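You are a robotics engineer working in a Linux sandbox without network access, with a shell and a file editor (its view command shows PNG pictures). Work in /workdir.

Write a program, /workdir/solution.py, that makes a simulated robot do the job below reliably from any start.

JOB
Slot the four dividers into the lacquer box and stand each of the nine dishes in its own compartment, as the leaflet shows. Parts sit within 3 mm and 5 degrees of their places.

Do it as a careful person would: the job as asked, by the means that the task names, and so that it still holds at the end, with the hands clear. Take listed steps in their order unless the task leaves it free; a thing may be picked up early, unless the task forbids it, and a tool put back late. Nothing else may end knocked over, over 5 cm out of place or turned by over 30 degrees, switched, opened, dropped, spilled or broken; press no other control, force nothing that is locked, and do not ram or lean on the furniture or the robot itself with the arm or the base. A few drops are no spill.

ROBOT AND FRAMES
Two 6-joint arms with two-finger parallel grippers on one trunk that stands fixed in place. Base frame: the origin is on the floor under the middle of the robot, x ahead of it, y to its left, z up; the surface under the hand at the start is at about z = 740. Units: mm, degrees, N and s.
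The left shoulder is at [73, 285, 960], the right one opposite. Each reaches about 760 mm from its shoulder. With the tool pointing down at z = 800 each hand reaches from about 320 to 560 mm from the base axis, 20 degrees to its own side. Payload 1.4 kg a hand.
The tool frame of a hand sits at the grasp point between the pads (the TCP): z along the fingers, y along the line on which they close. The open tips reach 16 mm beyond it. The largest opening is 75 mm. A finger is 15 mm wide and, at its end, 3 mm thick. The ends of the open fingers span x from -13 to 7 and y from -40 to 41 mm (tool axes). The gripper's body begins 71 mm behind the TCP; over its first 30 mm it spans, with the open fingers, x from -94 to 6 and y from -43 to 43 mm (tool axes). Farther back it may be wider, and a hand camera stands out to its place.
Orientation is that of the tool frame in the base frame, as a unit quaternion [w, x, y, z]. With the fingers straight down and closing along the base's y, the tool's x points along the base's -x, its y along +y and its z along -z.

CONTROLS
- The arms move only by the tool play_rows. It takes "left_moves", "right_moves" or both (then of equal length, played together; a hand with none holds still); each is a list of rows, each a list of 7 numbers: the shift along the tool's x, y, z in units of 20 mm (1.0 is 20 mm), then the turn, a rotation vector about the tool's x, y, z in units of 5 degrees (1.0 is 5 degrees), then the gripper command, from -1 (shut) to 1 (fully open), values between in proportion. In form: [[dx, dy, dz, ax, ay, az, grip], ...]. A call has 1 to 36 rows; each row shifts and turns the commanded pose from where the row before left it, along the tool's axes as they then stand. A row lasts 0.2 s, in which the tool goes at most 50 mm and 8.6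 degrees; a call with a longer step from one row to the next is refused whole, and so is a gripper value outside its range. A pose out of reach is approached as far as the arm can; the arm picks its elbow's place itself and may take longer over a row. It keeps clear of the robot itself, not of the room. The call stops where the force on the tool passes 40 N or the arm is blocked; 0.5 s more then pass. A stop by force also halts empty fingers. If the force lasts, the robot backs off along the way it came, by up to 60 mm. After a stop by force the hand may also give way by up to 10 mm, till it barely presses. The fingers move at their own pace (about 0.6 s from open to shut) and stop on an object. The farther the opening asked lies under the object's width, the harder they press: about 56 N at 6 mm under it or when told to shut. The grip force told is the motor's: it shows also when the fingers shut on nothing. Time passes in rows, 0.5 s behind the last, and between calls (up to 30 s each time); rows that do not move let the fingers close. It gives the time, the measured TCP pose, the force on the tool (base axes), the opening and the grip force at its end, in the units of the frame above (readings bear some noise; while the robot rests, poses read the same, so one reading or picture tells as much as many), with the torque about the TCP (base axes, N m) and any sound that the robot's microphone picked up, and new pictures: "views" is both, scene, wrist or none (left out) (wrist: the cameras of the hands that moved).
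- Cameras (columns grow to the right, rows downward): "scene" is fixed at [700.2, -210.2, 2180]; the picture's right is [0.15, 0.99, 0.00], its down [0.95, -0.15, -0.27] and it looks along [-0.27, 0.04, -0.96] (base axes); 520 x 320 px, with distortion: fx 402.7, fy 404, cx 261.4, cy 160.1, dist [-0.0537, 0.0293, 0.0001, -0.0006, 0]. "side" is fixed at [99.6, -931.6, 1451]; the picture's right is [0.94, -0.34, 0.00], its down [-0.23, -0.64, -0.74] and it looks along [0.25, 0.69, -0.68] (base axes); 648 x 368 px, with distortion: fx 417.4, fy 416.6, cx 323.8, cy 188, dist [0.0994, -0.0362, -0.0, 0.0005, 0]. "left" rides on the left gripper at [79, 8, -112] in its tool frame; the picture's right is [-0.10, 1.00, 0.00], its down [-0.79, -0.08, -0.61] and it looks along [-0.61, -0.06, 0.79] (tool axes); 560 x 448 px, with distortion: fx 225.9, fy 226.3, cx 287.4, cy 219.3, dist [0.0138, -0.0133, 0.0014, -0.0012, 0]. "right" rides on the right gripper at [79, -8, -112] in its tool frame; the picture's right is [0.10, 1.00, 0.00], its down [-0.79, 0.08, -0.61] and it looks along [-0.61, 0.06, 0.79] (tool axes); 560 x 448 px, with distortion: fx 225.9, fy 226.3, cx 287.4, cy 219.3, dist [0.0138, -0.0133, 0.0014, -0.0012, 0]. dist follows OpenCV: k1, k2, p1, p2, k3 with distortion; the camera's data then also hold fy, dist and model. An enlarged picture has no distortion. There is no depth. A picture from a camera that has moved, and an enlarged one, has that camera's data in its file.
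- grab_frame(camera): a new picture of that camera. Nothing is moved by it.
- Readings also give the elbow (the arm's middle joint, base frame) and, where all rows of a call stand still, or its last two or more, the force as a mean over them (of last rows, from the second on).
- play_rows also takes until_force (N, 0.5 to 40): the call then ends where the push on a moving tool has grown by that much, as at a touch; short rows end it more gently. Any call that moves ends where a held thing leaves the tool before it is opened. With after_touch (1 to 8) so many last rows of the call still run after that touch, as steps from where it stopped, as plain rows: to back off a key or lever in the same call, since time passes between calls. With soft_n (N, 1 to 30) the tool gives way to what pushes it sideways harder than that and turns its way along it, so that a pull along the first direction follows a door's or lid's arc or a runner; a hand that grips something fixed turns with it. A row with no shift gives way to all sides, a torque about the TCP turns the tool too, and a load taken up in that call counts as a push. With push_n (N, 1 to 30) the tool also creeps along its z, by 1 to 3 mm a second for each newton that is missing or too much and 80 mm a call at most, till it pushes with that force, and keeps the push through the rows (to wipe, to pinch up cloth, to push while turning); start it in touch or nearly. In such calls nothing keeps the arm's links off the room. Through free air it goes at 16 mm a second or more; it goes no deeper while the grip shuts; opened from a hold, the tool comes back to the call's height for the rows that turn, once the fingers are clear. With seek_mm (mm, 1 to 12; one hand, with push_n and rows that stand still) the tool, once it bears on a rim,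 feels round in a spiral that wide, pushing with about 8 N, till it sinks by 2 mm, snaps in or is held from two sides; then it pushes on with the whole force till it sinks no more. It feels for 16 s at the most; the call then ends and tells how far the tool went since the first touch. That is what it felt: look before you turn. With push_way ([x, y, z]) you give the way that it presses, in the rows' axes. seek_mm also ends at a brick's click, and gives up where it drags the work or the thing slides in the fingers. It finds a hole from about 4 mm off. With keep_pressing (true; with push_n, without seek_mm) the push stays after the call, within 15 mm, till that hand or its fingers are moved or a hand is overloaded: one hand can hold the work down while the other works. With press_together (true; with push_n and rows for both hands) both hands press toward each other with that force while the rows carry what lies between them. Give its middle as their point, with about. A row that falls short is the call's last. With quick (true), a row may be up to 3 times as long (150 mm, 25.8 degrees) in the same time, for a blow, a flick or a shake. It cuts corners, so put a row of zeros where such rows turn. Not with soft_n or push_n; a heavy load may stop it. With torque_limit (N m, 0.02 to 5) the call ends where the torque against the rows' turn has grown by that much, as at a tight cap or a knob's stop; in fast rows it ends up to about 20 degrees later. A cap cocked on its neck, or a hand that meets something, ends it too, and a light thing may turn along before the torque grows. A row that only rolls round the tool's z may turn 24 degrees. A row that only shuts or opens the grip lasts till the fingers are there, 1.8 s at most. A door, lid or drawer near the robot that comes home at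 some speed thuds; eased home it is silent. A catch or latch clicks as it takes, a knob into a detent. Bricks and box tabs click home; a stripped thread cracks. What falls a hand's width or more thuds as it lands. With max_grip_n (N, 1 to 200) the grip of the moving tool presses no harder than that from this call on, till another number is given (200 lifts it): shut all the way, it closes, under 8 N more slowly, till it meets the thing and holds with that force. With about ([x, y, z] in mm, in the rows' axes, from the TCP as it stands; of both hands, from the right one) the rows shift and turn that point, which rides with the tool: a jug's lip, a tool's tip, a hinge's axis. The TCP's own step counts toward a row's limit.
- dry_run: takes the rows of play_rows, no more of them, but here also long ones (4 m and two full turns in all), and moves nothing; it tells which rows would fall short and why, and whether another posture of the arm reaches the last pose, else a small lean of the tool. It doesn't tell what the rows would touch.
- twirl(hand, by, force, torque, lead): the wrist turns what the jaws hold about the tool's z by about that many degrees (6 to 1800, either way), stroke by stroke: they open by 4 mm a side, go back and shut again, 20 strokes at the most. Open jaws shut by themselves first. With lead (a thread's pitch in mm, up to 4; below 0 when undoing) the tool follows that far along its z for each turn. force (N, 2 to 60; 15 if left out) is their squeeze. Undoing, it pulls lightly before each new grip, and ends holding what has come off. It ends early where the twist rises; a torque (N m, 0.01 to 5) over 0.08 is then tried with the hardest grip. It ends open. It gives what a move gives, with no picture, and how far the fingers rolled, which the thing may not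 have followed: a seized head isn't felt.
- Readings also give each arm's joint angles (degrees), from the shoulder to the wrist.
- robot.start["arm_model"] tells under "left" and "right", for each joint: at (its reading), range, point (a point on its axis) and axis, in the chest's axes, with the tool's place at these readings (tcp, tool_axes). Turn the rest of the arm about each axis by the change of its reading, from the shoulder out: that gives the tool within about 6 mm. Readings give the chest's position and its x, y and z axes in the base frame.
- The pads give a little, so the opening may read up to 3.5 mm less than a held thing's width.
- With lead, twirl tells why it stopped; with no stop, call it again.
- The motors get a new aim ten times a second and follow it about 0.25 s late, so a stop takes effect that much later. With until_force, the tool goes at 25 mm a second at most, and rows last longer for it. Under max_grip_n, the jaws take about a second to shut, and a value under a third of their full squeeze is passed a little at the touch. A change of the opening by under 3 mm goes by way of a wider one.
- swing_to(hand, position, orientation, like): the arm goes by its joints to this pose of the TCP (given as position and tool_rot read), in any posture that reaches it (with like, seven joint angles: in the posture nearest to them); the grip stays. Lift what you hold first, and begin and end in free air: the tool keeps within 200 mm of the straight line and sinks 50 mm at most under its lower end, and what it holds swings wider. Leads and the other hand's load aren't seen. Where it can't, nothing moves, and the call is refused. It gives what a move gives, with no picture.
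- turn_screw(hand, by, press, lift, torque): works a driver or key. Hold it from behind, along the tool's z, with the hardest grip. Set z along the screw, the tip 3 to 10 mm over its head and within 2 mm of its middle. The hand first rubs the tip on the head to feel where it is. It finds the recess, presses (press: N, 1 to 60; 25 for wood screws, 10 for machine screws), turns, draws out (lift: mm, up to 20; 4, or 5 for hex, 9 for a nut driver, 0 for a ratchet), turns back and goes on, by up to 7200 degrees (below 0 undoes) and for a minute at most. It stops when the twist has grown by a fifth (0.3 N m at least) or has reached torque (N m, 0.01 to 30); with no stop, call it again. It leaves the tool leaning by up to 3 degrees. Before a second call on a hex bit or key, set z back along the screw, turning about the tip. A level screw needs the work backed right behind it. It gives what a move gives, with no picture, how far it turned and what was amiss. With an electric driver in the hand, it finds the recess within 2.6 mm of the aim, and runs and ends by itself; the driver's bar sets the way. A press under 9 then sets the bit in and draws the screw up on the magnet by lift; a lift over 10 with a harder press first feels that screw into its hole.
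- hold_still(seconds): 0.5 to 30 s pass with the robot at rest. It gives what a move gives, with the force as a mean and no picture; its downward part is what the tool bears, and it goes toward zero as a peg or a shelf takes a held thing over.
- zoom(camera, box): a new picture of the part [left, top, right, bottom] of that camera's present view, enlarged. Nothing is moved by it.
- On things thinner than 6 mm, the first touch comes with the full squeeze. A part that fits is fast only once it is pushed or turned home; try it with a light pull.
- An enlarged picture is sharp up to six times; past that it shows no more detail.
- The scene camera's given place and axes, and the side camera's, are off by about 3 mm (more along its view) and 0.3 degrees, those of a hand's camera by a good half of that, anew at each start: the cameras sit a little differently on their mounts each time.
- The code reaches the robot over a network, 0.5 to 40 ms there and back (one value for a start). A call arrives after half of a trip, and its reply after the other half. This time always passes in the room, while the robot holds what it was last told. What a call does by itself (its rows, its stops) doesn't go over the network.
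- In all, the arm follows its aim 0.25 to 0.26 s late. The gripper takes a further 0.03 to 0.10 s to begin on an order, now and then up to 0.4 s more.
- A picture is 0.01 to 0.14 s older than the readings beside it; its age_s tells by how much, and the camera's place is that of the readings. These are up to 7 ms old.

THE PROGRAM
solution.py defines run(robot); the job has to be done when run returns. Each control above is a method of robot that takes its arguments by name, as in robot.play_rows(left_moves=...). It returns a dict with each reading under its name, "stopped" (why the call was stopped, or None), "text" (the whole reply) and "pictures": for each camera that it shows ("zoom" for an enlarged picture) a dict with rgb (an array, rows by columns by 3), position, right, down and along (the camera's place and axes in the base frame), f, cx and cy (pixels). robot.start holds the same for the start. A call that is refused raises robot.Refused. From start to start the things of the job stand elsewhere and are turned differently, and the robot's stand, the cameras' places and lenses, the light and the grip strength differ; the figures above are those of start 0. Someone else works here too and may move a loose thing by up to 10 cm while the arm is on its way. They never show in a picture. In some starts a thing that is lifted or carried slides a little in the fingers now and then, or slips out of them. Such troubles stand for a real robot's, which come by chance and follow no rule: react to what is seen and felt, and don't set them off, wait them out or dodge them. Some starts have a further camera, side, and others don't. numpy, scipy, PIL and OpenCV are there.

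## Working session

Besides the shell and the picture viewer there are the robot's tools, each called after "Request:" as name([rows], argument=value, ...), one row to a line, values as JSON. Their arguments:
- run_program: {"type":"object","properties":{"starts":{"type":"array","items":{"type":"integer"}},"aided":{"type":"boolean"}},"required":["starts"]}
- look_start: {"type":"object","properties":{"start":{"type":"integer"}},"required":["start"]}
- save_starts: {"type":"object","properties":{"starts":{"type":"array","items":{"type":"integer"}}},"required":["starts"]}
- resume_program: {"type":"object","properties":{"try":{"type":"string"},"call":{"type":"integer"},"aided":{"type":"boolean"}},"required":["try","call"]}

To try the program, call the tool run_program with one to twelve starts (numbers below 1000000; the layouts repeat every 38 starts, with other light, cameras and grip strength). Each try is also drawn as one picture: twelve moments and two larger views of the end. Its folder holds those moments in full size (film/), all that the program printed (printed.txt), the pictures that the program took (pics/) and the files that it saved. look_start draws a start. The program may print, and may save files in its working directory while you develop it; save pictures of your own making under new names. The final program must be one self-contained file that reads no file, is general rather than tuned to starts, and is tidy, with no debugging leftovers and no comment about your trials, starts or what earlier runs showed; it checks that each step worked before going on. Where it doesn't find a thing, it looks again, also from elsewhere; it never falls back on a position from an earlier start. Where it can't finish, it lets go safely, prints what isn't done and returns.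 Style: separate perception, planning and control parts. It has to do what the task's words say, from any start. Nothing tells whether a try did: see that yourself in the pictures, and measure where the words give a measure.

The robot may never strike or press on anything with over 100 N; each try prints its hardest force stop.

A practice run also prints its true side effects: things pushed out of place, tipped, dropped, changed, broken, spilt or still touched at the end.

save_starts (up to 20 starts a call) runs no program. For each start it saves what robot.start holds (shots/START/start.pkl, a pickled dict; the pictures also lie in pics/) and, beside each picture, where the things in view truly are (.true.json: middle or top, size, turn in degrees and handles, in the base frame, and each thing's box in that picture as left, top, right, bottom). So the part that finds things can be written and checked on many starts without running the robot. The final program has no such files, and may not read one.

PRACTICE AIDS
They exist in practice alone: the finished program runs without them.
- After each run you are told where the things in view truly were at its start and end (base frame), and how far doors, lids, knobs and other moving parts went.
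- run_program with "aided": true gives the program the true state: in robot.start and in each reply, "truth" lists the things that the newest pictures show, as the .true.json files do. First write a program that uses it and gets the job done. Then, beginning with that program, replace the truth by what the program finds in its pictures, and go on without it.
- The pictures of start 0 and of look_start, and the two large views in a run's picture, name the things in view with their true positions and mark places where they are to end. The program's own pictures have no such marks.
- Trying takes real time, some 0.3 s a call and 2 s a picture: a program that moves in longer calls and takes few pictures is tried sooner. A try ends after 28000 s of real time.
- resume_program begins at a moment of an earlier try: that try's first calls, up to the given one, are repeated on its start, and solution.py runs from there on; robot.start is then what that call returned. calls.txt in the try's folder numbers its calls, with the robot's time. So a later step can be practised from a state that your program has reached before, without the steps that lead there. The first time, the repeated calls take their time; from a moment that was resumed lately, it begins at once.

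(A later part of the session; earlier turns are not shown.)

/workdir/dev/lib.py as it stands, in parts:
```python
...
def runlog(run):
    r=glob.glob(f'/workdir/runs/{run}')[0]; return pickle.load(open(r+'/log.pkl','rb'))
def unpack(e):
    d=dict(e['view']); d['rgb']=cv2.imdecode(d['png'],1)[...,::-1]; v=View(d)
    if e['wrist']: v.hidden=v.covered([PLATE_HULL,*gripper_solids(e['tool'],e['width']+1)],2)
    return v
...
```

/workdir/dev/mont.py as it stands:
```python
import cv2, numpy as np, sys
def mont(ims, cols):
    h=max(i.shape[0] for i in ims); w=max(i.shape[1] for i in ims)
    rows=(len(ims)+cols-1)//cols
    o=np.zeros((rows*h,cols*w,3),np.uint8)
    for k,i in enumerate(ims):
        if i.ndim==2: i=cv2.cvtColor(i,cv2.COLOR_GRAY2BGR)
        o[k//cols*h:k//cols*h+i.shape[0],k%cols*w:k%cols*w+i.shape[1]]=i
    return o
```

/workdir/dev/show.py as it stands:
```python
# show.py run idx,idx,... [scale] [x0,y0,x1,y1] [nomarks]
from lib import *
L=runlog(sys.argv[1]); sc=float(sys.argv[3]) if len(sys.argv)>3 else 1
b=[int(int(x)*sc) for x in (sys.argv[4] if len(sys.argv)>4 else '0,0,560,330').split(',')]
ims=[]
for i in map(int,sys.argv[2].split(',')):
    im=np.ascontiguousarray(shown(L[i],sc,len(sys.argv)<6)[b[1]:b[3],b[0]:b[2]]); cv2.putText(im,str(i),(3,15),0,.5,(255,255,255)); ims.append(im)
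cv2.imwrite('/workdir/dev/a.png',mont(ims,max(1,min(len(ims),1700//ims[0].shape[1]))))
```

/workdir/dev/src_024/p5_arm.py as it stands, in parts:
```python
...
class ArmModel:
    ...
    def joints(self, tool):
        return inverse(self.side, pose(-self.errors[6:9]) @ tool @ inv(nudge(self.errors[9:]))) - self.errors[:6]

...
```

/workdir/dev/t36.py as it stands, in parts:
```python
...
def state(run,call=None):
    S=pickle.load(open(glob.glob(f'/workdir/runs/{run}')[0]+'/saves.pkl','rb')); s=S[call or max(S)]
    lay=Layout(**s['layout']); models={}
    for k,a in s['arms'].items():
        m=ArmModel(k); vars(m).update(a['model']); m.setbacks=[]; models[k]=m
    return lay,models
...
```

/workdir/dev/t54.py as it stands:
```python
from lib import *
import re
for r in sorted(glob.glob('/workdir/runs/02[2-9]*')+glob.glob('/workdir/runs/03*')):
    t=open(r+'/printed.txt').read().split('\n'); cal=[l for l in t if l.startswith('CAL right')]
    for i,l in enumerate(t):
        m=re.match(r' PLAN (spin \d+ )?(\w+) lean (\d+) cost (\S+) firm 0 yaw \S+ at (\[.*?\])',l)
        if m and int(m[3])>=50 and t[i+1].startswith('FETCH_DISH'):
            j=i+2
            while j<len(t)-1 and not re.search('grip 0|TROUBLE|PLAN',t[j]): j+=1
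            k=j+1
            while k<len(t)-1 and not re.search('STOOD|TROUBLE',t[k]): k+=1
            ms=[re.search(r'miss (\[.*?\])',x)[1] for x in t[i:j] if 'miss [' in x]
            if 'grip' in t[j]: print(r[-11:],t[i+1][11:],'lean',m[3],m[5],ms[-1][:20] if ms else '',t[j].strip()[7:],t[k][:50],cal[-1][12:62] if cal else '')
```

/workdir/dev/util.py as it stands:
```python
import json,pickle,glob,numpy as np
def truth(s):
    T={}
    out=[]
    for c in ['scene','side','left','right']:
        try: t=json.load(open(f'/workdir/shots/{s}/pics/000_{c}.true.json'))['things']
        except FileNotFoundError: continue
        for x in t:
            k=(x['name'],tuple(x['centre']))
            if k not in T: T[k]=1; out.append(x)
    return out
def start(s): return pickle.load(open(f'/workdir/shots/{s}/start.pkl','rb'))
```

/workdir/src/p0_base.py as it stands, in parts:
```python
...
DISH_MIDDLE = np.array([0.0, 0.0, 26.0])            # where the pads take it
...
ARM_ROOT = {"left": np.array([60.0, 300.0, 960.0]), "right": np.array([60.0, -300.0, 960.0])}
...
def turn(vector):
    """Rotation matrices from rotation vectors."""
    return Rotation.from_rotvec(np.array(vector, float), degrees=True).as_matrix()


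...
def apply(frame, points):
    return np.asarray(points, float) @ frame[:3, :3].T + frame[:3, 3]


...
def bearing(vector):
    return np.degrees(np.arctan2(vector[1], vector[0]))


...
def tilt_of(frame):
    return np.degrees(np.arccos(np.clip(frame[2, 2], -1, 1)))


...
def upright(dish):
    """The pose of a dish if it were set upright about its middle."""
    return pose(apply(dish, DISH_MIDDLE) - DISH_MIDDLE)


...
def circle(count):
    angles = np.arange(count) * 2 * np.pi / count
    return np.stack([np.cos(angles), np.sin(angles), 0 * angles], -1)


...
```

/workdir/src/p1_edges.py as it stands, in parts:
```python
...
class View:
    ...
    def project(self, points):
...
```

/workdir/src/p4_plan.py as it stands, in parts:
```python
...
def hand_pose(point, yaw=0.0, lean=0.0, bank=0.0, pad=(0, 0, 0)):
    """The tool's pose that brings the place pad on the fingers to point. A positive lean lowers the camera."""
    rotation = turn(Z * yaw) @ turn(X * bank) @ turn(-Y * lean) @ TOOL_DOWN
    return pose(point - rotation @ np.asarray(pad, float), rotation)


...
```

```bash
cd /workdir/dev; cat lib.py; cat t36.py; cat ov.py; ls /workdir/runs | tail -40
```

```text
import glob,sys,pickle,json,time
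sys.path.insert(0,'/workdir/dev')
from mont import mont
import util
for _f in sorted(glob.glob('/workdir/src/p*.py')): exec(compile(open(_f).read(),_f,'exec'))
np.set_printoptions(precision=2,suppress=True,linewidth=180)
def rpose(r,s):
    q=r[s+'_tool_rot']; return pose(r[s+'_position'],Rotation.from_quat(list(q[1:])+[q[0]]).as_matrix())
def draw(view,sets,mask=None,scale=1):
    im=np.ascontiguousarray(view.rgb[...,::-1].astype(np.uint8))
    if mask is not None: im[cv2.morphologyEx(mask,cv2.MORPH_GRADIENT,np.ones((2,2)))>0]=(255,0,255)
    im=cv2.resize(im,None,fx=scale,fy=scale,interpolation=cv2.INTER_CUBIC)
    for (fn,T),col in zip(sets,[(0,255,0),(255,255,0),(0,255,255),(255,0,0)]*9):
        p=view.project(apply(T,fn(apply(inv(T),view.pose[:3,3]))[:,0])); p=p[view.shows(p)]
        for u in (p+.5)*scale-.5: cv2.circle(im,tuple(np.round(u*8).astype(int)),4,col,-1,cv2.LINE_AA,3)
    return im
def load(f):
    d=json.load(open(f[:-4]+'.json')); d['rgb']=cv2.imread(f)[...,::-1]; return d
def truths(run):
    L=pickle.load(open(run+'/log.pkl','rb')); return L
def surveys():
    import os
    for r in sorted(glob.glob('/workdir/runs/010_*')+glob.glob('/workdir/runs/008_*')):
        s=int(r.split('start')[1]); f=f'/workdir/dev/cache/mosaic{s}.pkl'
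        if not os.path.exists(f):
            L=pickle.load(open(r+'/log.pkl','rb')); v=stitched(View(L['scene']),[View(t) for t in L['tiles']],3)
            os.makedirs('/workdir/dev/cache',exist_ok=True); pickle.dump(packed(v),open(f,'wb'))
        yield s,View(pickle.load(open(f,'rb'))),util.truth(s)
def packed(v):
    r,d,a,p=v.pose[:3].T
    return dict(rgb=v.rgb.clip(0,255).astype(np.uint8),position=p,right=r,down=d,along=a,f=v.focal[0],fy=v.focal[1],cx=v.centre[0],cy=v.centre[1],dist=v.distortion)
def runlog(run):
    r=glob.glob(f'/workdir/runs/{run}')[0]; return pickle.load(open(r+'/log.pkl','rb'))
def unpack(e):
    d=dict(e['view']); d['rgb']=cv2.imdecode(d['png'],1)[...,::-1]; v=View(d)
    if e['wrist']: v.hidden=v.covered([PLATE_HULL,*gripper_solids(e['tool'],e['width']+1)],2)
    return v
def shown(e,scale=1,marks=True):
    v=unpack(e); im=draw(v,[(partial(globals()[f['name']],**f['kw']),f['pose']) for f in e['fits'][-(3 if e['wrist'] else 40):] if f['name'] in globals() and marks],None,scale); return im
from lib import *
def state(run,call=None):
    S=pickle.load(open(glob.glob(f'/workdir/runs/{run}')[0]+'/saves.pkl','rb')); s=S[call or max(S)]
    lay=Layout(**s['layout']); models={}
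    for k,a in s['arms'].items():
        m=ArmModel(k); vars(m).update(a['model']); m.setbacks=[]; models[k]=m
    return lay,models
if __name__=='__main__':
    lay,models=state('023_start73',377)
    cell=lay.box@CELLS['carrot']; print(cell[:3,3],lay.dishes['carrot'][:3,3],lay.dishes['salmon roe'][:3,3],yaw_of(lay.box))
    for place in (cell,lay.dishes['carrot']):
      for s,m in models.items():
        c,st=dish_stations(m,lay,'carrot',place,DISH_GRASPS)
        print(s,[(round(np.degrees(np.arcsin(g.tool[0,2]))),g.firm,round(x,1),round(yaw_of(t.spin))) for g,x,t in zip(DISH_GRASPS,c,st) if t])
    for s,m in models.items():
      print(s)
      for lean in range(-25,16,5):
        T=np.array([pose(cell[:3,3])@hand_pose(26*Z,yaw,lean,pad=8*Z) for yaw in range(-120,121,15)])
        print(lean,' '.join('%4.0f/%-4.0f'%(a,min(b,99)) for a,b in zip(clearance(T,hand_balls(s,63),lay.solids(['carrot'])),np.maximum(strain(m,T),strain(m,pose(50*Z)@T)))))
# compact overview of runs: ov.py 020
import sys,glob,re
for d in sorted(glob.glob('/workdir/runs/'+sys.argv[1]+('*' if '_' not in sys.argv[1] else ''))):
    out=[]
    for l in open(d+'/printed.txt'):
        w=l.split()
        if l.startswith('FETCH'): out.append('\n  '*(len(sys.argv)>2)+w[1][:4].upper()+w[-1][1:])
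        elif l.startswith(' INSERTED'): out.append('+' if 'True' in l else '-')
        elif l.startswith(' STOOD'):
            a=[[float(x) for x in m.split()] for m in re.findall(r'\[(.*?)\]',l)]; out.append('=%.1f'%(a[0][0]**2+a[0][1]**2)**.5)
        elif l.startswith('TROUBLE'):
            t=l[8:].strip()
            for a,b in (("the hand's camera does not show the ",'nosee '),(' where it was',''),('the ',''),('arm was stopped: stopped in ',''),('(right hand): ',''),('(left hand): ',''),('held thing left tool','SLIP'),(' is not to be seen',' UNSEEN')): t=t.replace(a,b)
            t=re.sub(r';.*?\[',' [',t); t=t if 'SLIP' in t or 'force' in t else t[:t.rfind('[')]
            out.append('<'+re.sub(' +',' ',t).strip()+'>')
        elif l.startswith(('Not in','All div','Traceback','NOTE')) or 'Error' in l: out.append(l.strip()[:150])
    print(d.split('/')[-1],' '.join(out)[:1500])
024_start39
024_start42
024_start43
024_start44
024_start46
024_start47
024_start56
024_start66
025_start39
025_start42
025_start47
026_start45
026_start50
026_start53
026_start56
026_start65
026_start66
026_start72
026_start73
027_start45
027_start50
027_start53
027_start73
028_start48
028_start52
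028_start53
028_start54
028_start58
028_start59
028_start61
028_start65
028_start67
028_start69
028_start71
028_start72
029_start72
030_start73
031_start72
032_start72
033_start72
```

```bash
cd /workdir/dev; python3 t54.py | cut -c1-220; grep -h RESULT /workdir/runs/03[0-3]*/printed.txt /workdir/runs/029*/printed.txt | sed 's/array//g; s/  */ /g' | cut -c1-210
```

```text
025_start39 egg roll c464 lean 56 [-2.95  0.   32.96] [-0.79 -0.85  0.6  - -> 50.1  STOOD egg roll [ -93.04 -205.99   -0.21] 2.4 true [-0.38 -0.55  0.63 -0.03 -0.5  -0.39  3.03  0.03 -
025_start39 kelp roll c526 lean 64 [-0.88  0.   38.2 ] [ 0.02  0.46  0.7    -> 49.9  STOOD kelp roll [  84.77 -236.12   -5.45] 2.9 tru [-0.38 -0.55  0.63 -0.03 -0.5  -0.39  3.03  0.03 -
025_start39 salmon roe c920 lean 56 [-8.95  0.   32.96] [-1.26  0.5  -1.09 - -> 36.2 TROUBLE c939 the hand's camera does not show the s [-0.38 -0.55  0.63 -0.03 -0.5  -0.39  3.03  0.03 -
025_start39 salmon roe c1539 lean 56 [ 0.05  0.   32.96] [ 0.76  0.38 -0.04 - -> 33.4 TROUBLE c1553 the fingers missed the salmon roe di [-0.38 -0.55  0.63 -0.03 -0.5  -0.39  3.03  0.03 -
025_start39 salmon roe c1619 lean 56 [-11.95   0.    32.96] [-1.74 -1.29 -0.9  - -> 37.9 TROUBLE c1628 the hand's camera does not show the  [-0.38 -0.55  0.63 -0.03 -0.5  -0.39  3.03  0.03 -
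025_start42 fish cake c514 lean 59 [-0.31  0.   34.69] [ 0.4  -0.09 -1.33 - -> 50.1  STOOD fish cake [  54.57 -339.51    0.99] 1.8 tru [  0.61  -0.61   0.74  -2.03  -2.67   0.68 -17.45 
025_start42 carrot c806 lean 56 [ 0.05  0.   32.96] [ 0.04  0.23 -0.09   -> 38.5 TROUBLE c821 the hand's camera does not show the c [  0.61  -0.61   0.74  -2.03  -2.67   0.68 -17.45 
025_start42 carrot c884 lean 56 [ 0.05  0.   32.96] [ 0.49 -1.3  -1.85 - -> 38.2 TROUBLE c899 the hand's camera does not show the c [  0.61  -0.61   0.74  -2.03  -2.67   0.68 -17.45 
025_start42 carrot c954 lean 56 [ 0.05  0.   32.96] [ 0.02  1.07  0.39   -> 37.7 TROUBLE c970 the hand's camera does not show the c [  0.61  -0.61   0.74  -2.03  -2.67   0.68 -17.45 
025_start47 kelp roll c432 lean 56 [ 0.05  0.   32.96] [-0.36  0.16 -1.74   -> 50.4  STOOD kelp roll [ 182.37 -209.33   -3.35] 2.4 tru [ 0.53 -0.19  0.42  1.2  -2.25  2.77 10.07  9.9  -
026_start66 black bean c187 lean 64 [-3.88  0.   38.2 ] [-1.03 -0.14  1.68 - -> 49.9  STOOD black bean [ 199.96 -389.57   -7.35] 2.8 tr [ -0.3   -0.44   0.37  -0.95   0.27   0.08 -13.07 
027_start45 egg roll c335 lean 62 [-0.66  0.   36.4 ] [ 2.16 -1.    2.81 - -> 50.0  STOOD egg roll [ 153.92 -408.95  -12.67] 3.4 true [-0.01  0.5   0.58  3.53 -0.51 -4.48 10.73 -6.27 -
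027_start50 fish cake c409 lean 64 [-3.88  0.   38.2 ] [0.15 0.39 0.25 0.18 -> 49.6  STOOD fish cake [ 183.28 -311.43   -2.93] 2.6 tru [-0.18 -0.11  0.49  1.96 -1.22 -1.48 10.93  5.45 -
027_start53 fish cake c414 lean 56 [-2.95  0.   32.96] [-0.19  0.69 -0.73   -> 50.2  STOOD fish cake [  21.65 -274.41   -3.11] 1.7 tru [  0.07  -0.77   0.82  -4.35  -1.48   1.12 -17.76 
027_start73 black bean c219 lean 66 [-10.09   0.    38.99] [ 2.4  -0.53 -0.12   -> 48.2 TROUBLE c239 the hand's camera does not show the b [-0.63 -0.17  0.64  2.02  2.22 -2.52  6.65 -3.28 -
028_start72 fish cake c320 lean 66 [-13.09   0.    38.99] [-1.4  -1.44  0.87   -> 38.2 TROUBLE c330 the fish cake dish has not come up wi [  0.6    0.5   -0.91  -3.74  -0.74  -1.22 -23.81 
RESULT #18 56 26 0 30 [-0.43 -1.13 0.07] [50.0, 50.0, 50.0, 50.0] [674.0, -316.0, 760.0] [669.0, -317.0, 760.0]
RESULT #23 56 26 3 30 [-0.07 0.73 -0.48] [50.0, 50.0, 50.0, 50.0] [669.0, -317.0, 760.0] [665.0, -316.0, 760.0]
RESULT #28 56 26 6 30 [-0.82 0.27 0.32] [49.7, 49.7, 49.7, 49.7] [665.0, -316.0, 760.0] [661.0, -316.0, 760.0]
RESULT #33 56 26 6 8 [ 0.34 -0.49 1.49] [50.8, 50.4, 50.4, 50.4] [661.0, -316.0, 760.0] [660.0, -316.0, 760.0]
RESULT #38 56 26 9 8 [-0.21 -0.03 0.11] [50.4, 50.0, 50.0, 50.0] [660.0, -316.0, 760.0] [656.0, -316.0, 760.0]
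RESULT #44 64 32 -2 30 [-1.48 -0.97 0.11] [49.7, 49.7, 49.7, 49.7] [656.0, -316.0, 760.0] [651.0, -316.0, 760.0]
RESULT #49 64 32 1 30 [0.3 1.22 1.2 ] [49.7, 49.7, 49.7, 49.7] [651.0, -316.0, 760.0] [647.0, -315.0, 760.0]
RESULT #55 64 32 4 30 [-2.33 -1.63 0.62] [49.7, 49.7, 49.7, 49.7] [647.0, -315.0, 760.0] [642.0, -316.0, 760.0]
RESULT #61 64 32 4 8 [0.79 0.27 3.95] [50.0, 50.0, 50.0, 50.0] [642.0, -316.0, 760.0] [638.0, -316.0, 760.0]
RESULT #66 64 35 -2 30 [-0.32 -0.02 0.68] [49.7, 49.7, 49.7, 49.7] [638.0, -316.0, 760.0] [634.0, -316.0, 760.0]
RESULT #71 64 35 1 30 [ 0.62 -0.06 1.39] [49.7, 49.7, 49.7, 49.7] [634.0, -316.0, 760.0] [631.0, -316.0, 760.0]
RESULT #75 64 37 -4 30 [-0.81 -0.92 0.69] [49.7, 49.7, 49.7, 49.7] [631.0, -316.0, 760.0] [628.0, -316.0, 760.0]
RESULT #24 56 26 -4 30 [-0.31 0.24 0.41] [49.8, 49.8, 49.8, 49.8] [624.0, -530.0, 760.0] [621.0, -529.0, 760.0]
RESULT #28 56 26 0 30 [-0.96 -1.26 0.04] [50.0, 50.0, 50.0, 50.0] [621.0, -529.0, 760.0] [618.0, -529.0, 760.0]
RESULT #32 56 26 3 30 [-0.43 -0.82 0.78] [49.8, 49.8, 49.8, 49.8] [618.0, -529.0, 760.0] [614.0, -528.0, 760.0]
RESULT #36 64 32 -5 30 [-0.84 -0.63 0.8 ] [49.8, 49.8, 49.8, 49.8] [614.0, -528.0, 760.0] [610.0, -527.0, 760.0]
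RESULT #40 64 32 -2 30 [-0.48 0.92 0.56] [49.6, 49.6, 49.6, 49.6] [610.0, -527.0, 760.0] [607.0, -525.0, 760.0]
RESULT #44 64 35 -5 30 [0.69 0.1 1.16] [49.8, 49.8, 49.8, 49.8] [607.0, -525.0, 760.0] [604.0, -524.0, 760.0]
RESULT #50 64 32 1 30 [0.09 0.82 0.27] [49.6, 49.6, 49.6, 49.6] [604.0, -524.0, 760.0] [600.0, -522.0, 760.0]
RESULT #54 64 35 1 30 [-0.22 -1.02 0.69] [49.8, 49.8, 49.8, 49.8] [600.0, -522.0, 760.0] [596.0, -521.0, 760.0]
RESULT #59 56 26 6 30 [0.92 1.47 0.43] [49.8, 49.8, 49.8, 49.8] [596.0, -521.0, 760.0] [594.0, -519.0, 760.0]
RESULT #65 64 32 4 30 [-0.03 0.29 0.3 ] [49.6, 49.6, 49.6, 49.6] [594.0, -519.0, 760.0] [591.0, -516.0, 760.0]
RESULT #26 68 35 -2 30 (([ 1.17, -0.27, 8.83, -0.07, -1.13]), ([-1.7, 0. , 6.6]), np.float64(20.1)) [29.2, 0.0, 0.0, 0.0] [626.0, -528.0, 760.0] [626.0, -528.0, 760.0]
RESULT #32 70 37 -2 30 (([ 2.72, 0.13, 10.57, 0.18, -0.48]), ([-2. , 0.5, 5.1]), np.float64(20.3)) [37.6, 0.0, 0.0, 0.0] [626.0, -528.0, 760.0] [626.0, -528.0, 760.0]
RESULT #38 70 34 -2 30 (([ 3.81, -0.51, 15.17, -0.04, -1.18]), ([-4.7, 1.1, 6.6]), np.float64(20.3)) [37.6, 0.0, 0.0, 0.0] [626.0, -528.0, 760.0] [626.0, -528.0, 760.0]
RESULT #44 70 39 -2 30 (([ 0.96, -0.21, 9.41, 0.14, -0.82]), ([-1.7, 0.3, 6.1]), np.float64(20.3)) [38.2, 0.8, 0.8, 0.8] [626.0, -528.0, 760.0] [626.0, -528.0, 760.0]
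RESULT #50 70 37 2 30 (([ 2.3 , -1.44, 11.76, -0.01, -0.82]), ([-3.7, 2.3, 6.5]), np.float64(20.7)) [38.8, 0.0, 0.0, 0.0] [626.0, -528.0, 760.0] [626.0, -528.0, 760.0]
RESULT #56 70 37 4 30 (([ 1.97, 0.22, 12.72, 0.02, -1.23]), ([-1.9, 0.2, 8.2]), np.float64(20.7)) [38.4, 0.0, 0.0, 0.0] [626.0, -528.0, 760.0] [626.0, -528.0, 760.0]
RESULT #62 68 35 4 30 (([ 0.58, -0.38, 7.25, -0.11, -0.62]), ([-2.6, 1.2, 3.8]), np.float64(19.7)) [32.8, 0.0, 0.0, 0.0] [626.0, -528.0, 760.0] [626.0, -529.0, 760.0]
RESULT #68 66 33 6 30 (([ 1.09, -1.03, 5.22, 0.1 , -1.17]), ([-0.5, 1.2, 0.7]), np.float64(19.4)) [38.4, 0.0, 0.0, 0.0] [626.0, -529.0, 760.0] [643.0, -535.0, 760.0]
RESULT #74 68 35 6 30 (([ 1.51, 0.46, 9.39, -0.01, -1.33]), ([-1.4, 0.8, 3.8]), np.float64(20.1)) [38.2, 0.0, 0.0, 0.0] [643.0, -535.0, 760.0] [643.0, -535.0, 760.0]
RESULT #80 66 33 8 30 (([ 0.82, -1.58, 5.44, -0.08, -1.19]), ([-0.1, -0.3, 2.3]), np.float64(19.5)) [37.8, 0.0, 0.0, 0.0] [643.0, -535.0, 760.0] [660.0, -541.0, 760.0]
RESULT #85 56 26 9 30 (([-0.62, 1.3 , 1.3 , -0.1 , 0.19]), ([ 5.1, -1.4, -2. ]), np.float64(37.2)) [47.6, 47.6, 47.6, 47.6] [660.0, -541.0, 760.0] [658.0, -539.0, 760.0]
RESULT #89 56 26 12 30 (([-0.1 , -1.58, 0.6 , 0.07, 0.77]), ([-0.7, 0.4, -1. ]), np.float64(37.9)) [32.4, 0.0, 0.0, 0.0] [658.0, -539.0, 760.0] [673.0, -545.0, 760.0]
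RESULT 4 30 [1.27 2.29 2.26] [38.0, 0.2, 0.2, 0.2, 0.2] [501.0, -520.0, 760.0] [518.0, -532.0, 760.0]
RESULT 4 8 [-1.87 -0.21 3.14] [43.8, 14.0, 0.0, 0.0, 0.0] [518.0, -532.0, 760.0] [529.0, -541.0, 760.0]
RESULT 8 30 [-1.97 0.41 5.29] [38.4, 0.0, 0.0, 0.0, 0.0] [529.0, -541.0, 760.0] [539.0, -550.0, 760.0]
RESULT 8 8 [-1.62 2.08 7.24] [46.8, 19.8, 0.0, 0.0, 0.0] [539.0, -550.0, 760.0] [543.0, -549.0, 760.0]
RESULT 8 3 [-2.45 5.02 6.36] [46.6, 17.2, 0.0, 0.0, 0.0] [543.0, -549.0, 760.0] [553.0, -551.0, 760.0]
RESULT 12 3 [-0.19 -0.98 2.06] [0.0, 0.0, 0.0, 0.0, 0.0] [553.0, -551.0, 760.0] [566.0, -559.0, 760.0]
RESULT 12 8 [0.05 0.05 1.71] [41.2, 6.6, 0.0, 0.0, 0.0] [566.0, -559.0, 760.0] [573.0, -564.0, 760.0]
RESULT 12 1.5 [-0.87 -1.21 -0.68] [47.4, 14.4, 0.0, 0.0, 0.0] [573.0, -564.0, 760.0] [581.0, -570.0, 760.0]
RESULT 16 3 [-0.21 1.08 0.96] [47.2, 17.2, 0.0, 0.0, 0.0] [581.0, -570.0, 760.0] [586.0, -570.0, 760.0]
```

```bash
cd /workdir/dev; grep -n "FETCH_DISH fish" /workdir/runs/028_start72/printed.txt | head; n=$(grep -n "FETCH_DISH fish" /workdir/runs/028_start72/printed.txt | head -1 | cut -d: -f1); sed -n "$((n-3)),$((n+45))p" /workdir/runs/028_start72/printed.txt | cut -c1-170; grep CAL /workdir/runs/028_start72/printed.txt
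```

```text
346:FETCH_DISH fish cake c318
350:FETCH_DISH fish cake c320
650:FETCH_DISH fish cake c770
710:FETCH_DISH fish cake c933
720:FETCH_DISH fish cake c962
 STOOD kelp roll [ 0.73 -0.23  0.09] 0.2 true [ 0.93 -0.33]
 PLAN spin 0 right lean 64 cost 78.8 firm 0 yaw -19 at [-6.88  0.   38.2 ] via None
 PLAN spin 0 right lean 64 cost 39.4 firm 0 yaw -19 at [-6.88  0.   38.2 ] via [ 620. -500.  742.]
FETCH_DISH fish cake c318
   #99 c320 dish 0.91/160 [10.7  -3.65  0.36 -0.32  1.5   0.  ]
 PLAN spin 0 right lean 66 cost 109.1 firm 0 yaw -19 at [-13.09   0.    38.99] via None
 PLAN spin 0 right lean 66 cost 55.5 firm 0 yaw -19 at [-13.09   0.    38.99] via [ 620. -500.  742.]
FETCH_DISH fish cake c320
   #100 c322 dish 0.89/158 [-3.71  0.61 -2.24  0.01  0.48 -0.  ]
      step [ 0.04  1.28  1.61 -2.79  0.61 -0.  ] miss [-1.96  0.25 -2.83  0.23  0.85  0.67] F [-2.  1. -0.]
      step [ 0.06  2.6   1.79 -4.61 -0.07  0.41] miss [-4.46  0.26 -2.7  -0.15  0.63  0.83] F [ 1. -0.  2.]
      step [-0.07 -0.71  1.48 -1.51 -0.41 -0.12] miss [-3.86 -1.79  0.04 -0.16 -0.12  0.33] F [ 4. -2. -1.]
      step [ 0.08 -0.49  1.4  -2.4   0.27  0.  ] miss [-1.82  0.22  3.92  0.05 -1.6   0.66] F [ 4. -0.  2.]
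      step [-0.1   1.65 -3.96  3.72 -0.18 -0.19] miss [-1.4  -1.44  0.87  0.06 -0.19  0.31] F [ 6. -1. -1.]
   #101 c328 dish 0.85/123 [ 0.71  0.25 -0.6  -0.04 -0.8   0.01]
   grip 0 -> 38.2
      step [ 0.32 -6.74  0.56  3.88 -0.57 -0.09] miss [-14.49  -0.06  -3.87  -0.07  -2.33   0.08] F [ 2. -1. -0.]
TROUBLE c330 the fish cake dish has not come up with the fingers [ 738. -512.  847.] 0.6
Setback: the fish cake dish has not come up with the fingers
SURVEY #102 c344 box [501.16 -39.48] 6.9 bars 0 + 4 dishes 9 placed 3 leaflet True |egg [-0.5 -0.6] |blac[-0.6 -0.2] |kelp[ 0.7 -0.6]
SEARCH_DISH fish cake c344
EXAMINE fish cake c354
 STRAY #104 fish cake [ 777.56 -525.17  768.  ] (array([ 791.02, -533.35,  752.96]), 5, array([ 0.09, -0.02,  1.  ])) [782.0, -529.0, 760.0] 0
 PLAN None
 PLAN None
 PLAN spin 0 right lean 20 cost 7.2 firm 1 yaw 9 at [ 0.  0. 26.] via None
FETCH_DISH prawn c356
   #105 c358 dish 0.94/151 [-0.63 -0.96 -0.34 -0.52 -0.17 -0.03]
      step [-0.24  3.6   2.49 -5.32  0.28  0.2 ] miss [-2.42  0.43 -1.3  -0.12  0.39 -0.  ] F [-1. -0. -1.]
      step [-0.39  6.07  2.27 -8.1  -0.    0.01] miss [-3.47 -1.62 -2.59 -0.13  0.63 -0.39] F [ 1.  0. -1.]
      step [ 0.22 -0.73 -0.02 -0.06  0.02  0.08] miss [-0.64 -0.32  1.01 -0.1  -0.18 -0.08] F [-1. -0.  0.]
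   #106 c362 dish 0.81/156 [ 1.09 -0.66 -2.1  -0.24 -0.64 -0.03]
      step [-0.21  1.17 -0.03 -0.8   0.01  0.1 ] miss [-1.94 -0.79 -1.77 -0.14  0.15 -0.2 ] F [ 2.  1. -1.]
      step [ 0.1  -0.8   0.01  0.19 -0.02  0.01] miss [-0.14 -0.27  1.89 -0.13 -0.45 -0.1 ] F [ 1. -1.  0.]
      step [ 0.01  1.    0.01 -0.5  -0.08 -0.29] miss [-1.43 -0.32 -2.55 -0.13  0.06 -0.39] F [ 1. -0. -1.]
      step [ 0.11 -0.69 -0.01 -0.3   0.19  0.2 ] miss [ 2.19  0.91  1.01  0.04 -0.92 -0.02] F [1. 0. 1.]
   #107 c367 dish 0.98/155 [ 1.84  1.1   0.11  0.19 -3.07  0.04]
   grip 0 -> 50.2
   !! 369 {} stopped in row 11 (right hand): the held thing left the tool; the commanded pose is now the measured one
TROUBLE c369 the right arm was stopped: stopped in row 11 (right hand): the held thing left the tool; the command [ 326. -234.  823.] 20.4
Setback: the right arm was stopped: stopped in row 11 (right hand): the held thing left the tool; the commanded pose is now the measured one
SURVEY #108 c383 box [501.16 -39.48] 6.9 bars 0 + 4 dishes 9 placed 3 leaflet True |egg [-0.5 -0.6] |blac[-0.6 -0.2] |kelp[ 0.7 -0.6]
SEARCH_DISH fish cake c383
EXAMINE fish cake c393
 STRAY #110 fish cake [ 777.47 -525.25  768.  ] (array([ 788.63, -532.44,  753.86]), 4, array([ 0.08, -0.01,  1.  ])) [782.0, -529.0, 760.0] 0
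SEARCH_DISH prawn c395
EXAMINE prawn c406
 STRAY #112 prawn [ 325.22 -236.24  768.  ] (array([ 325.1 , -239.32,  759.59]), 1, array([-0.01,  0.  ,  1.  ])) [330.0, -238.0, 760.0] 0
SEARCH_DISH salmon roe c409
CAL right 8 [  0.6    0.5   -0.91  -3.74  -0.74  -1.22 -23.81  -3.52   0.5    0.3    0.44  -0.21  -0.1    0.1    0.01]
CAL left 8 [-0.1   0.28  0.05  0.93  0.73 -1.94 -0.76  2.57 -1.3   0.36 -0.23 -0.    0.01  0.    0.05]
```

```bash
cd /workdir/dev; cat > t55.py <<'E'
from t36 import *
lay,models=state('028_start72',320); m=models['right']; L=runlog('028_start72')
print('least',m.least_elbow)
for i in (99,100,101):
    d=L[i]['fits'][-1]['pose']; print(i,d[:3,3],apply(d,DISH_MIDDLE),tilt_of(d),L[i]['joints'],L[i]['tool'][:3,3])
    d=upright(d); yaw=bearing(d[:3,3]-ARM_ROOT['right']-m.errors[6:9])
    for lean,h in ((62,30),(64,32),(65,35),(66,33)):
        S=np.arange(-10,20,.5); T=np.array([d@hand_pose(turn(Z*yaw)@(-s,0,h),yaw=yaw,lean=lean,pad=(3,0,16)) for s in S]); e=m.joints(T)[:,2]
        print('  ',lean,h,'short at elbow>24',S[np.argmax(e>24)],'>20',S[np.argmax(e>20)])
print([ (t['name'],t['centre']) for t in L[99]['truth']][:3])
E
python3 t55.py
```

```text
least 24.0
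99 [ 756.96 -520.12  742.37] [ 757.65 -520.21  768.36] 1.5326544030180402 [-16.2   80.08  29.48  10.18  -3.49  -0.51] [ 735.26 -509.57  836.51]
   62 30 short at elbow>24 15.5 >20 14.5
   64 32 short at elbow>24 10.5 >20 9.0
   65 35 short at elbow>24 7.5 >20 6.5
   66 33 short at elbow>24 5.5 >20 4.5
100 [ 753.48 -518.2   740.13] [ 754.37 -518.38  766.12] 2.003438696687634 [-16.62  79.41  33.41   6.01  -2.92  -0.39] [ 734.21 -513.16  828.37]
   62 30 short at elbow>24 12.0 >20 11.0
   64 32 short at elbow>24 6.5 >20 5.5
   65 35 short at elbow>24 4.0 >20 3.0
   66 33 short at elbow>24 2.0 >20 1.0
101 [ 754.56 -518.34  739.53] [ 755.12 -518.37  765.52] 1.2306438997504416 [-16.62  83.74  35.74  -1.58  -2.7   -0.3 ] [ 733.36 -512.31  783.21]
   62 30 short at elbow>24 12.5 >20 11.5
   64 32 short at elbow>24 7.5 >20 6.5
   65 35 short at elbow>24 5.0 >20 3.5
   66 33 short at elbow>24 2.5 >20 1.5
[('lacquer box', [506.0, -42.0, 755.0]), ('plain divider', [545.0, -38.0, 758.0]), ('black divider', [511.0, -82.0, 758.0])]
```

```bash
cd /workdir/dev; cat > t56.py <<'E'
import glob,re
for r in sorted(glob.glob('/workdir/runs/0[12]*')):
    try: t=open(r+'/printed.txt').read().split('\n')
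    except: continue
    nb=sum(l.startswith('DELIVER_BAR') for l in t); nd=sum(l.startswith('DELIVER_DISH') for l in t); cur='';ev=[]
    for i,l in enumerate(t):
        if re.match('FETCH_|DELIVER_|PUT_AS',l): cur=l
        if l.startswith('TROUBLE') and 'left the tool' in l: ev.append(cur[:22]+' '+l[l.rfind('['):].replace(' ','').replace('.',' '))
    if nb+nd: print(r[14:],nb,nd,'forced' if any(l.startswith('DROP') for l in t) else '',ev)
E
python3 t56.py | cut -c1-260
```

```text
014_start3 4 13  []
017_start41 4 16  ['FETCH_DISH egg roll c3 e']
017_start45 4 14  []
017_start50 4 5  ['DELIVER_DISH egg roll  e']
017_start62 4 3  []
018_start41 0 12  ['FETCH_DISH egg roll c2 e', 'FETCH_DISH egg roll c3 e', 'FETCH_DISH egg roll c5 e']
020_start100 5 17  []
020_start39 9 0  []
020_start44 9 0  []
020_start53 1 0  []
020_start56 10 0  []
020_start60 4 14  ['FETCH_DISH lotus root  [444 79 831 ]20 3']
020_start65 10 0  []
020_start66 4 14  ['FETCH_DISH prawn c332 [270 -280 822 ]20 6']
020_start70 4 13  ['FETCH_DISH black bean  [441 -45 834 ]20 7']
020_start73 10 0  []
020_start88 4 13  []
021_start100 5 0  []
021_start39 6 0  []
021_start44 6 0  []
021_start53 6 0  []
021_start56 6 0  []
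021_start60 7 0  []
021_start65 6 0  []
021_start72 6 0  []
021_start73 6 0  []
021_start88 6 0  []
022_start44 6 0  []
022_start60 8 0  []
022_start73 5 0  []
023_start39 4 13  []
023_start42 4 11  []
023_start43 4 14  []
023_start44 4 3  ['DELIVER_DISH egg roll  [499 -53 831 ]18 6']
023_start46 4 12  []
023_start47 4 12  []
023_start53 4 6  []
023_start56 4 12  ['DELIVER_DISH chestnut  [430 -179 833 ]20 3', 'DELIVER_DISH salmon ro [288 -70 829 ]20 0']
023_start60 5 11  ['FETCH_DISH egg roll c2 [659 -198 830 ]18 5']
023_start65 4 20  []
023_start72 4 4  []
023_start73 4 10  []
024_start39 4 0 forced []
024_start42 4 0 forced []
024_start43 5 0 forced []
024_start44 4 0 forced []
024_start46 4 0 forced []
024_start47 4 0 forced []
024_start56 4 0 forced ['FETCH_DISH fish cake c [436 -416 828 ]17 3', 'FETCH_DISH chestnut c2 [393 -123 835 ]20 4']
024_start66 4 0 forced []
025_start39 4 27 forced ['FETCH_DISH fish cake c [563 -552 829 ]18 4', 'DELIVER_DISH salmon ro [684 -446 878 ]20 5']
025_start42 4 20 forced []
025_start47 4 17 forced []
026_start45 4 0  []
026_start50 4 4  ['DELIVER_DISH kelp roll [367 -27 828 ]13 4']
026_start53 4 2 forced []
026_start56 4 1 forced []
026_start65 4 2 forced []
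026_start66 4 2 forced []
026_start72 4 1 forced ['FETCH_BAR black c114 [434 313 825 ]0 0']
026_start73 4 1 forced []
027_start45 4 17 forced []
027_start50 4 18 forced ['FETCH_BAR plain c94 [462 314 825 ]0 0', 'FETCH_DISH egg roll c2 [427 -194 827 ]9 9', 'FETCH_DISH salmon roe  [362 -103 814 ]21 2']
027_start53 4 10 forced []
027_start73 4 14 forced []
028_start48 4 10  []
028_start52 4 9  []
028_start53 4 9  []
028_start54 4 12  ['DELIVER_DISH salmon ro [484 -270 831 ]20 6']
028_start58 4 11  []
028_start59 4 10  []
028_start61 4 12  []
028_start65 4 9  []
028_start67 4 9  []
028_start69 4 10  []
028_start71 4 9  ['FETCH_DISH prawn c273 [493 -273 828 ]14 5']
028_start72 4 11  ['FETCH_DISH prawn c356 [326 -234 823 ]20 4']
```

```bash
cd /workdir/dev; python3 ov.py 026_start72 | cut -c1-600; python3 ov.py 027_start50 | cut -c1-500; n=$(grep -n "left the tool" /workdir/runs/026_start72/printed.txt | head -1 | cut -d: -f1); sed -n "$((n-4)),$((n+22))p" /workdir/runs/026_start72/printed.txt | cut -c1-170;  n=$(grep -n "left the tool" /workdir/runs/027_start50/printed.txt | head -1 | cut -d: -f1); sed -n "$((n-4)),$((n+18))p" /workdir/runs/027_start50/printed.txt | cut -c1-170
```

```text
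026_start72 PLAI63 + PLAI88 + BLAC114 <c126 left row 11 SLIP [434. 313. 825.] 0.0> BLAC139 + BLAC168 + BLAC208 <c221 dropped> Traceback (most recent call last): TypeError: fit_stray_dish() takes 3 positional arguments but 4 were given
027_start50 PLAI63 + PLAI94 <c106 left row 9 SLIP [462. 314. 825.] 0.0> PLAI119 + BLAC146 + BLAC175 + BLAC202 =0.8 EGG223 <c230 egg roll dish has not come up with fingers> <c231 right row 1 SLIP [ 427. -194. 827.] 9.9> EGG271 =4.8 EGG288 =2.0 EGG308 =1.1 KELP329 <c339 dropped> KELP365 =3.0 KELP390 =1.2 FISH409 =361.4 FISH434 =0.6 PRAW453 =0.2 CHES472 <c482 dropped> CHES508 =5.7 CHES528 =1.6 LOTU549 =0.5 SALM572 <c582 dropped> SALM608 <c619 right row 6 SLIP [ 362. -103. 814.] 21.2> SALM646 =202.1
      step [-0.38 -0.01  0.02  0.11  0.02  0.41] miss [-0.   -0.22 -0.65 -0.23  0.29  0.02] F [ 1.  0. -0.]
   #39 c123 bar 0.96/170 [ 0.15  0.03  0.    0.   -0.   -0.02]
   grip 0 -> 4.0
      step [ 0.08 -2.23 -0.72  3.18  0.01  0.  ] miss [-0.79  0.63 -0.86 -0.    0.23  0.09] F [2. 0. 0.]
   !! 126 {} stopped in row 11 (left hand): the held thing left the tool; the commanded pose is now the measured one
TROUBLE c126 the left arm was stopped: stopped in row 11 (left hand): the held thing left the tool; the commanded [434. 313. 825.] 0.0
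Setback: the left arm was stopped: stopped in row 11 (left hand): the held thing left the tool; the commanded pose is now the measured one
SURVEY #40 c139 box [501.28 -39.68] 6.9 bars 2 + 2 dishes 9 placed 0 leaflet True
FETCH_BAR black c139
 PLAN spin 0 left lean 30 cost 4.2 firm 1 yaw 0 at [-69.   0.  17.] via None
 PLAN spin 0 left lean 25 cost 3.6 firm 1 yaw 0 at [-69.   0.  17.] via None
   #41 c141 bar 0.90/176 [-1.03  1.17 -1.78  0.01  0.03 -0.44]
   #42 c143 bar 0.92/223 [-1.96 -0.06 -0.    0.    0.    0.51]
      step [-0.12  4.38  3.69 -7.71  0.1   0.41] miss [-1.44  0.31 -1.46  0.02  0.23 -0.06] F [ 2.  1. -0.]
      step [-0.19  4.07  0.15 -4.02  0.19  0.09] miss [ 1.06 -1.17 -0.74  0.2   0.38 -0.09] F [ 1.  0. -0.]
   #43 c146 bar 0.97/172 [-0.35 -1.66 -0.    0.   -0.    0.02]
   grip 0 -> 4.0
      step [ 0.17 -2.37  0.03  2.1  -0.31  0.  ] miss [-1.07  0.46 -0.94 -0.34 -0.17  0.05] F [ 1. -0. -1.]
      step [-0.57 -6.61 -2.99  9.63  0.63  0.5 ] miss [ 1.35 -1.03 -0.32 -0.22  0.12  0.02] F [ 1.  1. -1.]
DELIVER_BAR black c149
   #45 c152 bar 1.00/43 [ 0.4   0.32  0.02 -0.06 -0.05  0.08]
   #45 c152 bar 1.00/43 [ 0.47  0.32  0.07 -0.07 -0.29  0.08]
   #45 c152 bar 1.00/42 [ 0.41  0.31 -0.57 -0.05 -6.04  0.05]
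   #45 c152 bar 1.00/44 [ 0.48  0.3   0.5  -0.09  4.96  0.06]
   #44 c151 box 0.92/513 [-0.5  -1.27 -1.86  0.05 -0.21 -0.05]
      step [-0.75 -1.24  6.76 -7.62  2.29  0.1 ] miss [ 0.88 -0.25  2.5  -0.28  0.05  0.04] F [-3.  3. -0.]
      step [-0.09  0.34 -0.98  0.91  0.21 -0.02] miss [ 0.79 -0.28  3.82  0.06  0.04 -0.03] F [-3.  5. -1.]
      step [-0.19 -0.01  0.06 -0.14 -0.28 -0.01] miss [ 1.84 -0.05  1.39 -0.04 -0.1  -0.11] F [ 3. -0.  0.]
   #32 c103 bar 0.99/184 [ 0.62  0.49 -0.   -0.   -0.    0.03]
   grip 0 -> 4.1
      step [ 0.01 -1.42 -0.09  1.83  0.01 -0.  ] miss [-2.5  -0.03 -2.67 -0.01  0.31  0.  ] F [-2.  0. -1.]
   !! 106 {} stopped in row 9 (left hand): the held thing left the tool; the commanded pose is now the measured one
TROUBLE c106 the left arm was stopped: stopped in row 9 (left hand): the held thing left the tool; the commanded  [462. 314. 825.] 0.0
Setback: the left arm was stopped: stopped in row 9 (left hand): the held thing left the tool; the commanded pose is now the measured one
SURVEY #33 c119 box [449.85  -1.97] -1.0 bars 3 + 1 dishes 9 placed 0 leaflet True
FETCH_BAR plain c119
 PLAN spin 0 left lean 5 cost 0.4 firm 1 yaw 0 at [-55.   0.  17.] via None
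   #34 c121 bar 0.94/254 [-1.45  0.95 -0.97  0.02  0.07 -0.22]
   #35 c123 bar 1.00/294 [-0.73 -0.12  0.    0.   -0.    0.15]
      step [ 0.08  3.33  3.05 -6.27 -0.08  0.17] miss [-1.4  -0.06  0.07 -0.1   0.26 -0.13] F [ 2. -0. -1.]
      step [ 0.1   3.09  0.07 -3.21 -0.03  0.23] miss [ 2.04  0.49  1.84 -0.15  0.2   0.2 ] F [-2.  0.  0.]
   #36 c126 bar 0.97/205 [-0.18  0.08 -0.   -0.   -0.   -0.1 ]
   grip 0 -> 4.1
      step [-0.07 -1.35 -1.08  2.38  0.01 -0.01] miss [ 1.34 -0.42 -0.68  0.02 -0.04 -0.08] F [ 2. -0. -1.]
      step [ 0.03 -5.15 -1.62  6.72 -0.02 -0.21] miss [ 0.81  0.2   1.11  0.13  0.1  -0.05] F [3. 0. 0.]
DELIVER_BAR plain c129
   #38 c132 bar 1.00/101 [ 0.05  0.25 -0.04  0.11  0.19  0.15]
   #38 c132 bar 1.00/101 [ 0.09  0.24 -0.29  0.13  0.21  0.15]
   #38 c132 bar 1.00/101 [ 0.1   0.23 -0.34  0.14 -6.78  0.14]
   #38 c132 bar 1.00/101 [ 0.09  0.24 -0.25  0.12  6.2   0.16]
```

```bash
cd /workdir/dev; grep -n -E "STRAY.*fish|force|blocked" /workdir/runs/028_start72/printed.txt | grep -v Setback | sed 's/array//g; s/  */ /g' | cut -c1-190 | head -30; python3 show.py 028_start72 102 0.7
```

```text
365: STRAY #104 fish cake [ 777.56 -525.17 768. ] (([ 791.02, -533.35, 752.96]), 5, ([ 0.09, -0.02, 1. ])) [782.0, -529.0, 760.0] 0
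387: STRAY #110 fish cake [ 777.47 -525.25 768. ] (([ 788.63, -532.44, 753.86]), 4, ([ 0.08, -0.01, 1. ])) [782.0, -529.0, 760.0] 0
570: STRAY #155 fish cake [ 777.45 -525.27 768. ] (([ 790.83, -533.47, 752.3 ]), 6, ([ 0.1 , -0.02, 0.99])) [782.0, -529.0, 760.0] 0
578: STRAY #158 fish cake [ 777.53 -525.19 768. ] (([ 788.79, -533.33, 753.14]), 6, ([ 0.1 , -0.04, 0.99])) [782.0, -529.0, 760.0] 0
586: STRAY #161 fish cake [ 777.47 -525.28 768. ] (([ 786.11, -532.88, 754.83]), 5, ([ 0.09, -0.03, 1. ])) [782.0, -529.0, 760.0] 0
594: STRAY #164 fish cake [ 777.32 -525.49 768. ] (([ 787.14, -533.36, 752.39]), 6, ([ 0.09, -0.03, 1. ])) [782.0, -529.0, 760.0] 0
602: STRAY #167 fish cake [ 777.52 -525.21 768. ] (([ 784.04, -533.39, 755.62]), 4, ([ 0.06, -0.02, 1. ])) [782.0, -529.0, 760.0] 0
610: STRAY #170 fish cake [ 777.49 -525.34 768. ] (([ 787.08, -532.38, 754.38]), 5, ([ 0.08, -0.03, 1. ])) [782.0, -529.0, 760.0] 0
618: STRAY #173 fish cake [ 81. 597. 772.7] None [782.0, -529.0, 760.0] 0
619: STRAY #174 fish cake [ 81. 597. 772.7] None [782.0, -529.0, 760.0] 0
622: STRAY #176 fish cake [ 840. -258. 772.7] None [782.0, -529.0, 760.0] 0
623: STRAY #177 fish cake [ 840. -258. 772.7] None [782.0, -529.0, 760.0] 0
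624: STRAY #178 fish cake [ 270. -408. 772.7] None [782.0, -529.0, 760.0] 0
625: STRAY #179 fish cake [ 270. -408. 772.7] None [782.0, -529.0, 760.0] 0
631: STRAY #181 fish cake [609. 228. 772.7] None [782.0, -529.0, 760.0] 0
632: STRAY #182 fish cake [609. 228. 772.7] None [782.0, -529.0, 760.0] 0
633: STRAY #183 fish cake [570. 213. 772.7] None [782.0, -529.0, 760.0] 0
634: STRAY #184 fish cake [570. 213. 772.7] None [782.0, -529.0, 760.0] 0
642: STRAY #186 fish cake [165. 498. 772.7] None [782.0, -529.0, 760.0] 0
643: STRAY #187 fish cake [165. 498. 772.7] None [782.0, -529.0, 760.0] 0
644: STRAY #188 fish cake [165. 597. 772.7] None [782.0, -529.0, 760.0] 0
645: STRAY #189 fish cake [165. 597. 772.7] None [782.0, -529.0, 760.0] 0
646: STRAY #190 fish cake [159. 282. 772.7] None [782.0, -529.0, 760.0] 0
647: STRAY #191 fish cake [ 429. -195. 772.7] (([ 454.35, -182.03, 754.74]), 102, ([ 0.12, -0.97, -0.2 ])) [782.0, -529.0, 760.0] 0
662: STRAY #195 fish cake [ 81. 594. 772.7] None [782.0, -529.0, 760.0] 0
663: STRAY #196 fish cake [ 81. 594. 772.7] None [782.0, -529.0, 760.0] 0
664: !! 806 {} stopped in row 12 (left hand): the force on the tool passed its limit at 40 N (the readings are from after the stop); the commanded pose is now the measured one
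665:TROUBLE c806 the left arm was stopped: stopped in row 12 (left hand): the force on the tool passed its limit at 4 [191. 614. 856.] 75.0
675: STRAY #200 fish cake [ 84. 597. 772.7] None [782.0, -529.0, 760.0] 0
676: STRAY #201 fish cake [ 84. 597. 772.7] None [782.0, -529.0, 760.0] 0
```

View /workdir/dev/a.png

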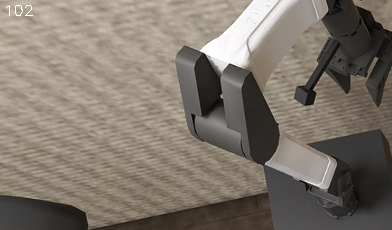

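```bash
cd /workdir/dev; cat > t57.py <<'E'
from lib import *
L=runlog('028_start72'); v=unpack(L[102]); im=np.ascontiguousarray(v.rgb[...,::-1].astype(np.uint8))
for x in range(0,1001,200):
    for y in range(-800,801,200):
        u=v.project(np.array([x,y,740.])).astype(int); cv2.circle(im,tuple(u),4,(0,255,0),-1); cv2.putText(im,f'{x},{y}',tuple(u+5),0,.6,(0,255,255),2)
for p in ((81,597,772),(840,-258,772),(270,-408,772),(429,-195,772)): cv2.circle(im,tuple(v.project(np.array(p,float)).astype(int)),18,(255,0,255),2)
cv2.imwrite('a.png',cv2.resize(im,None,fx=.7,fy=.7,interpolation=cv2.INTER_AREA))
E
python3 t57.py
```

```text
(no output)
```

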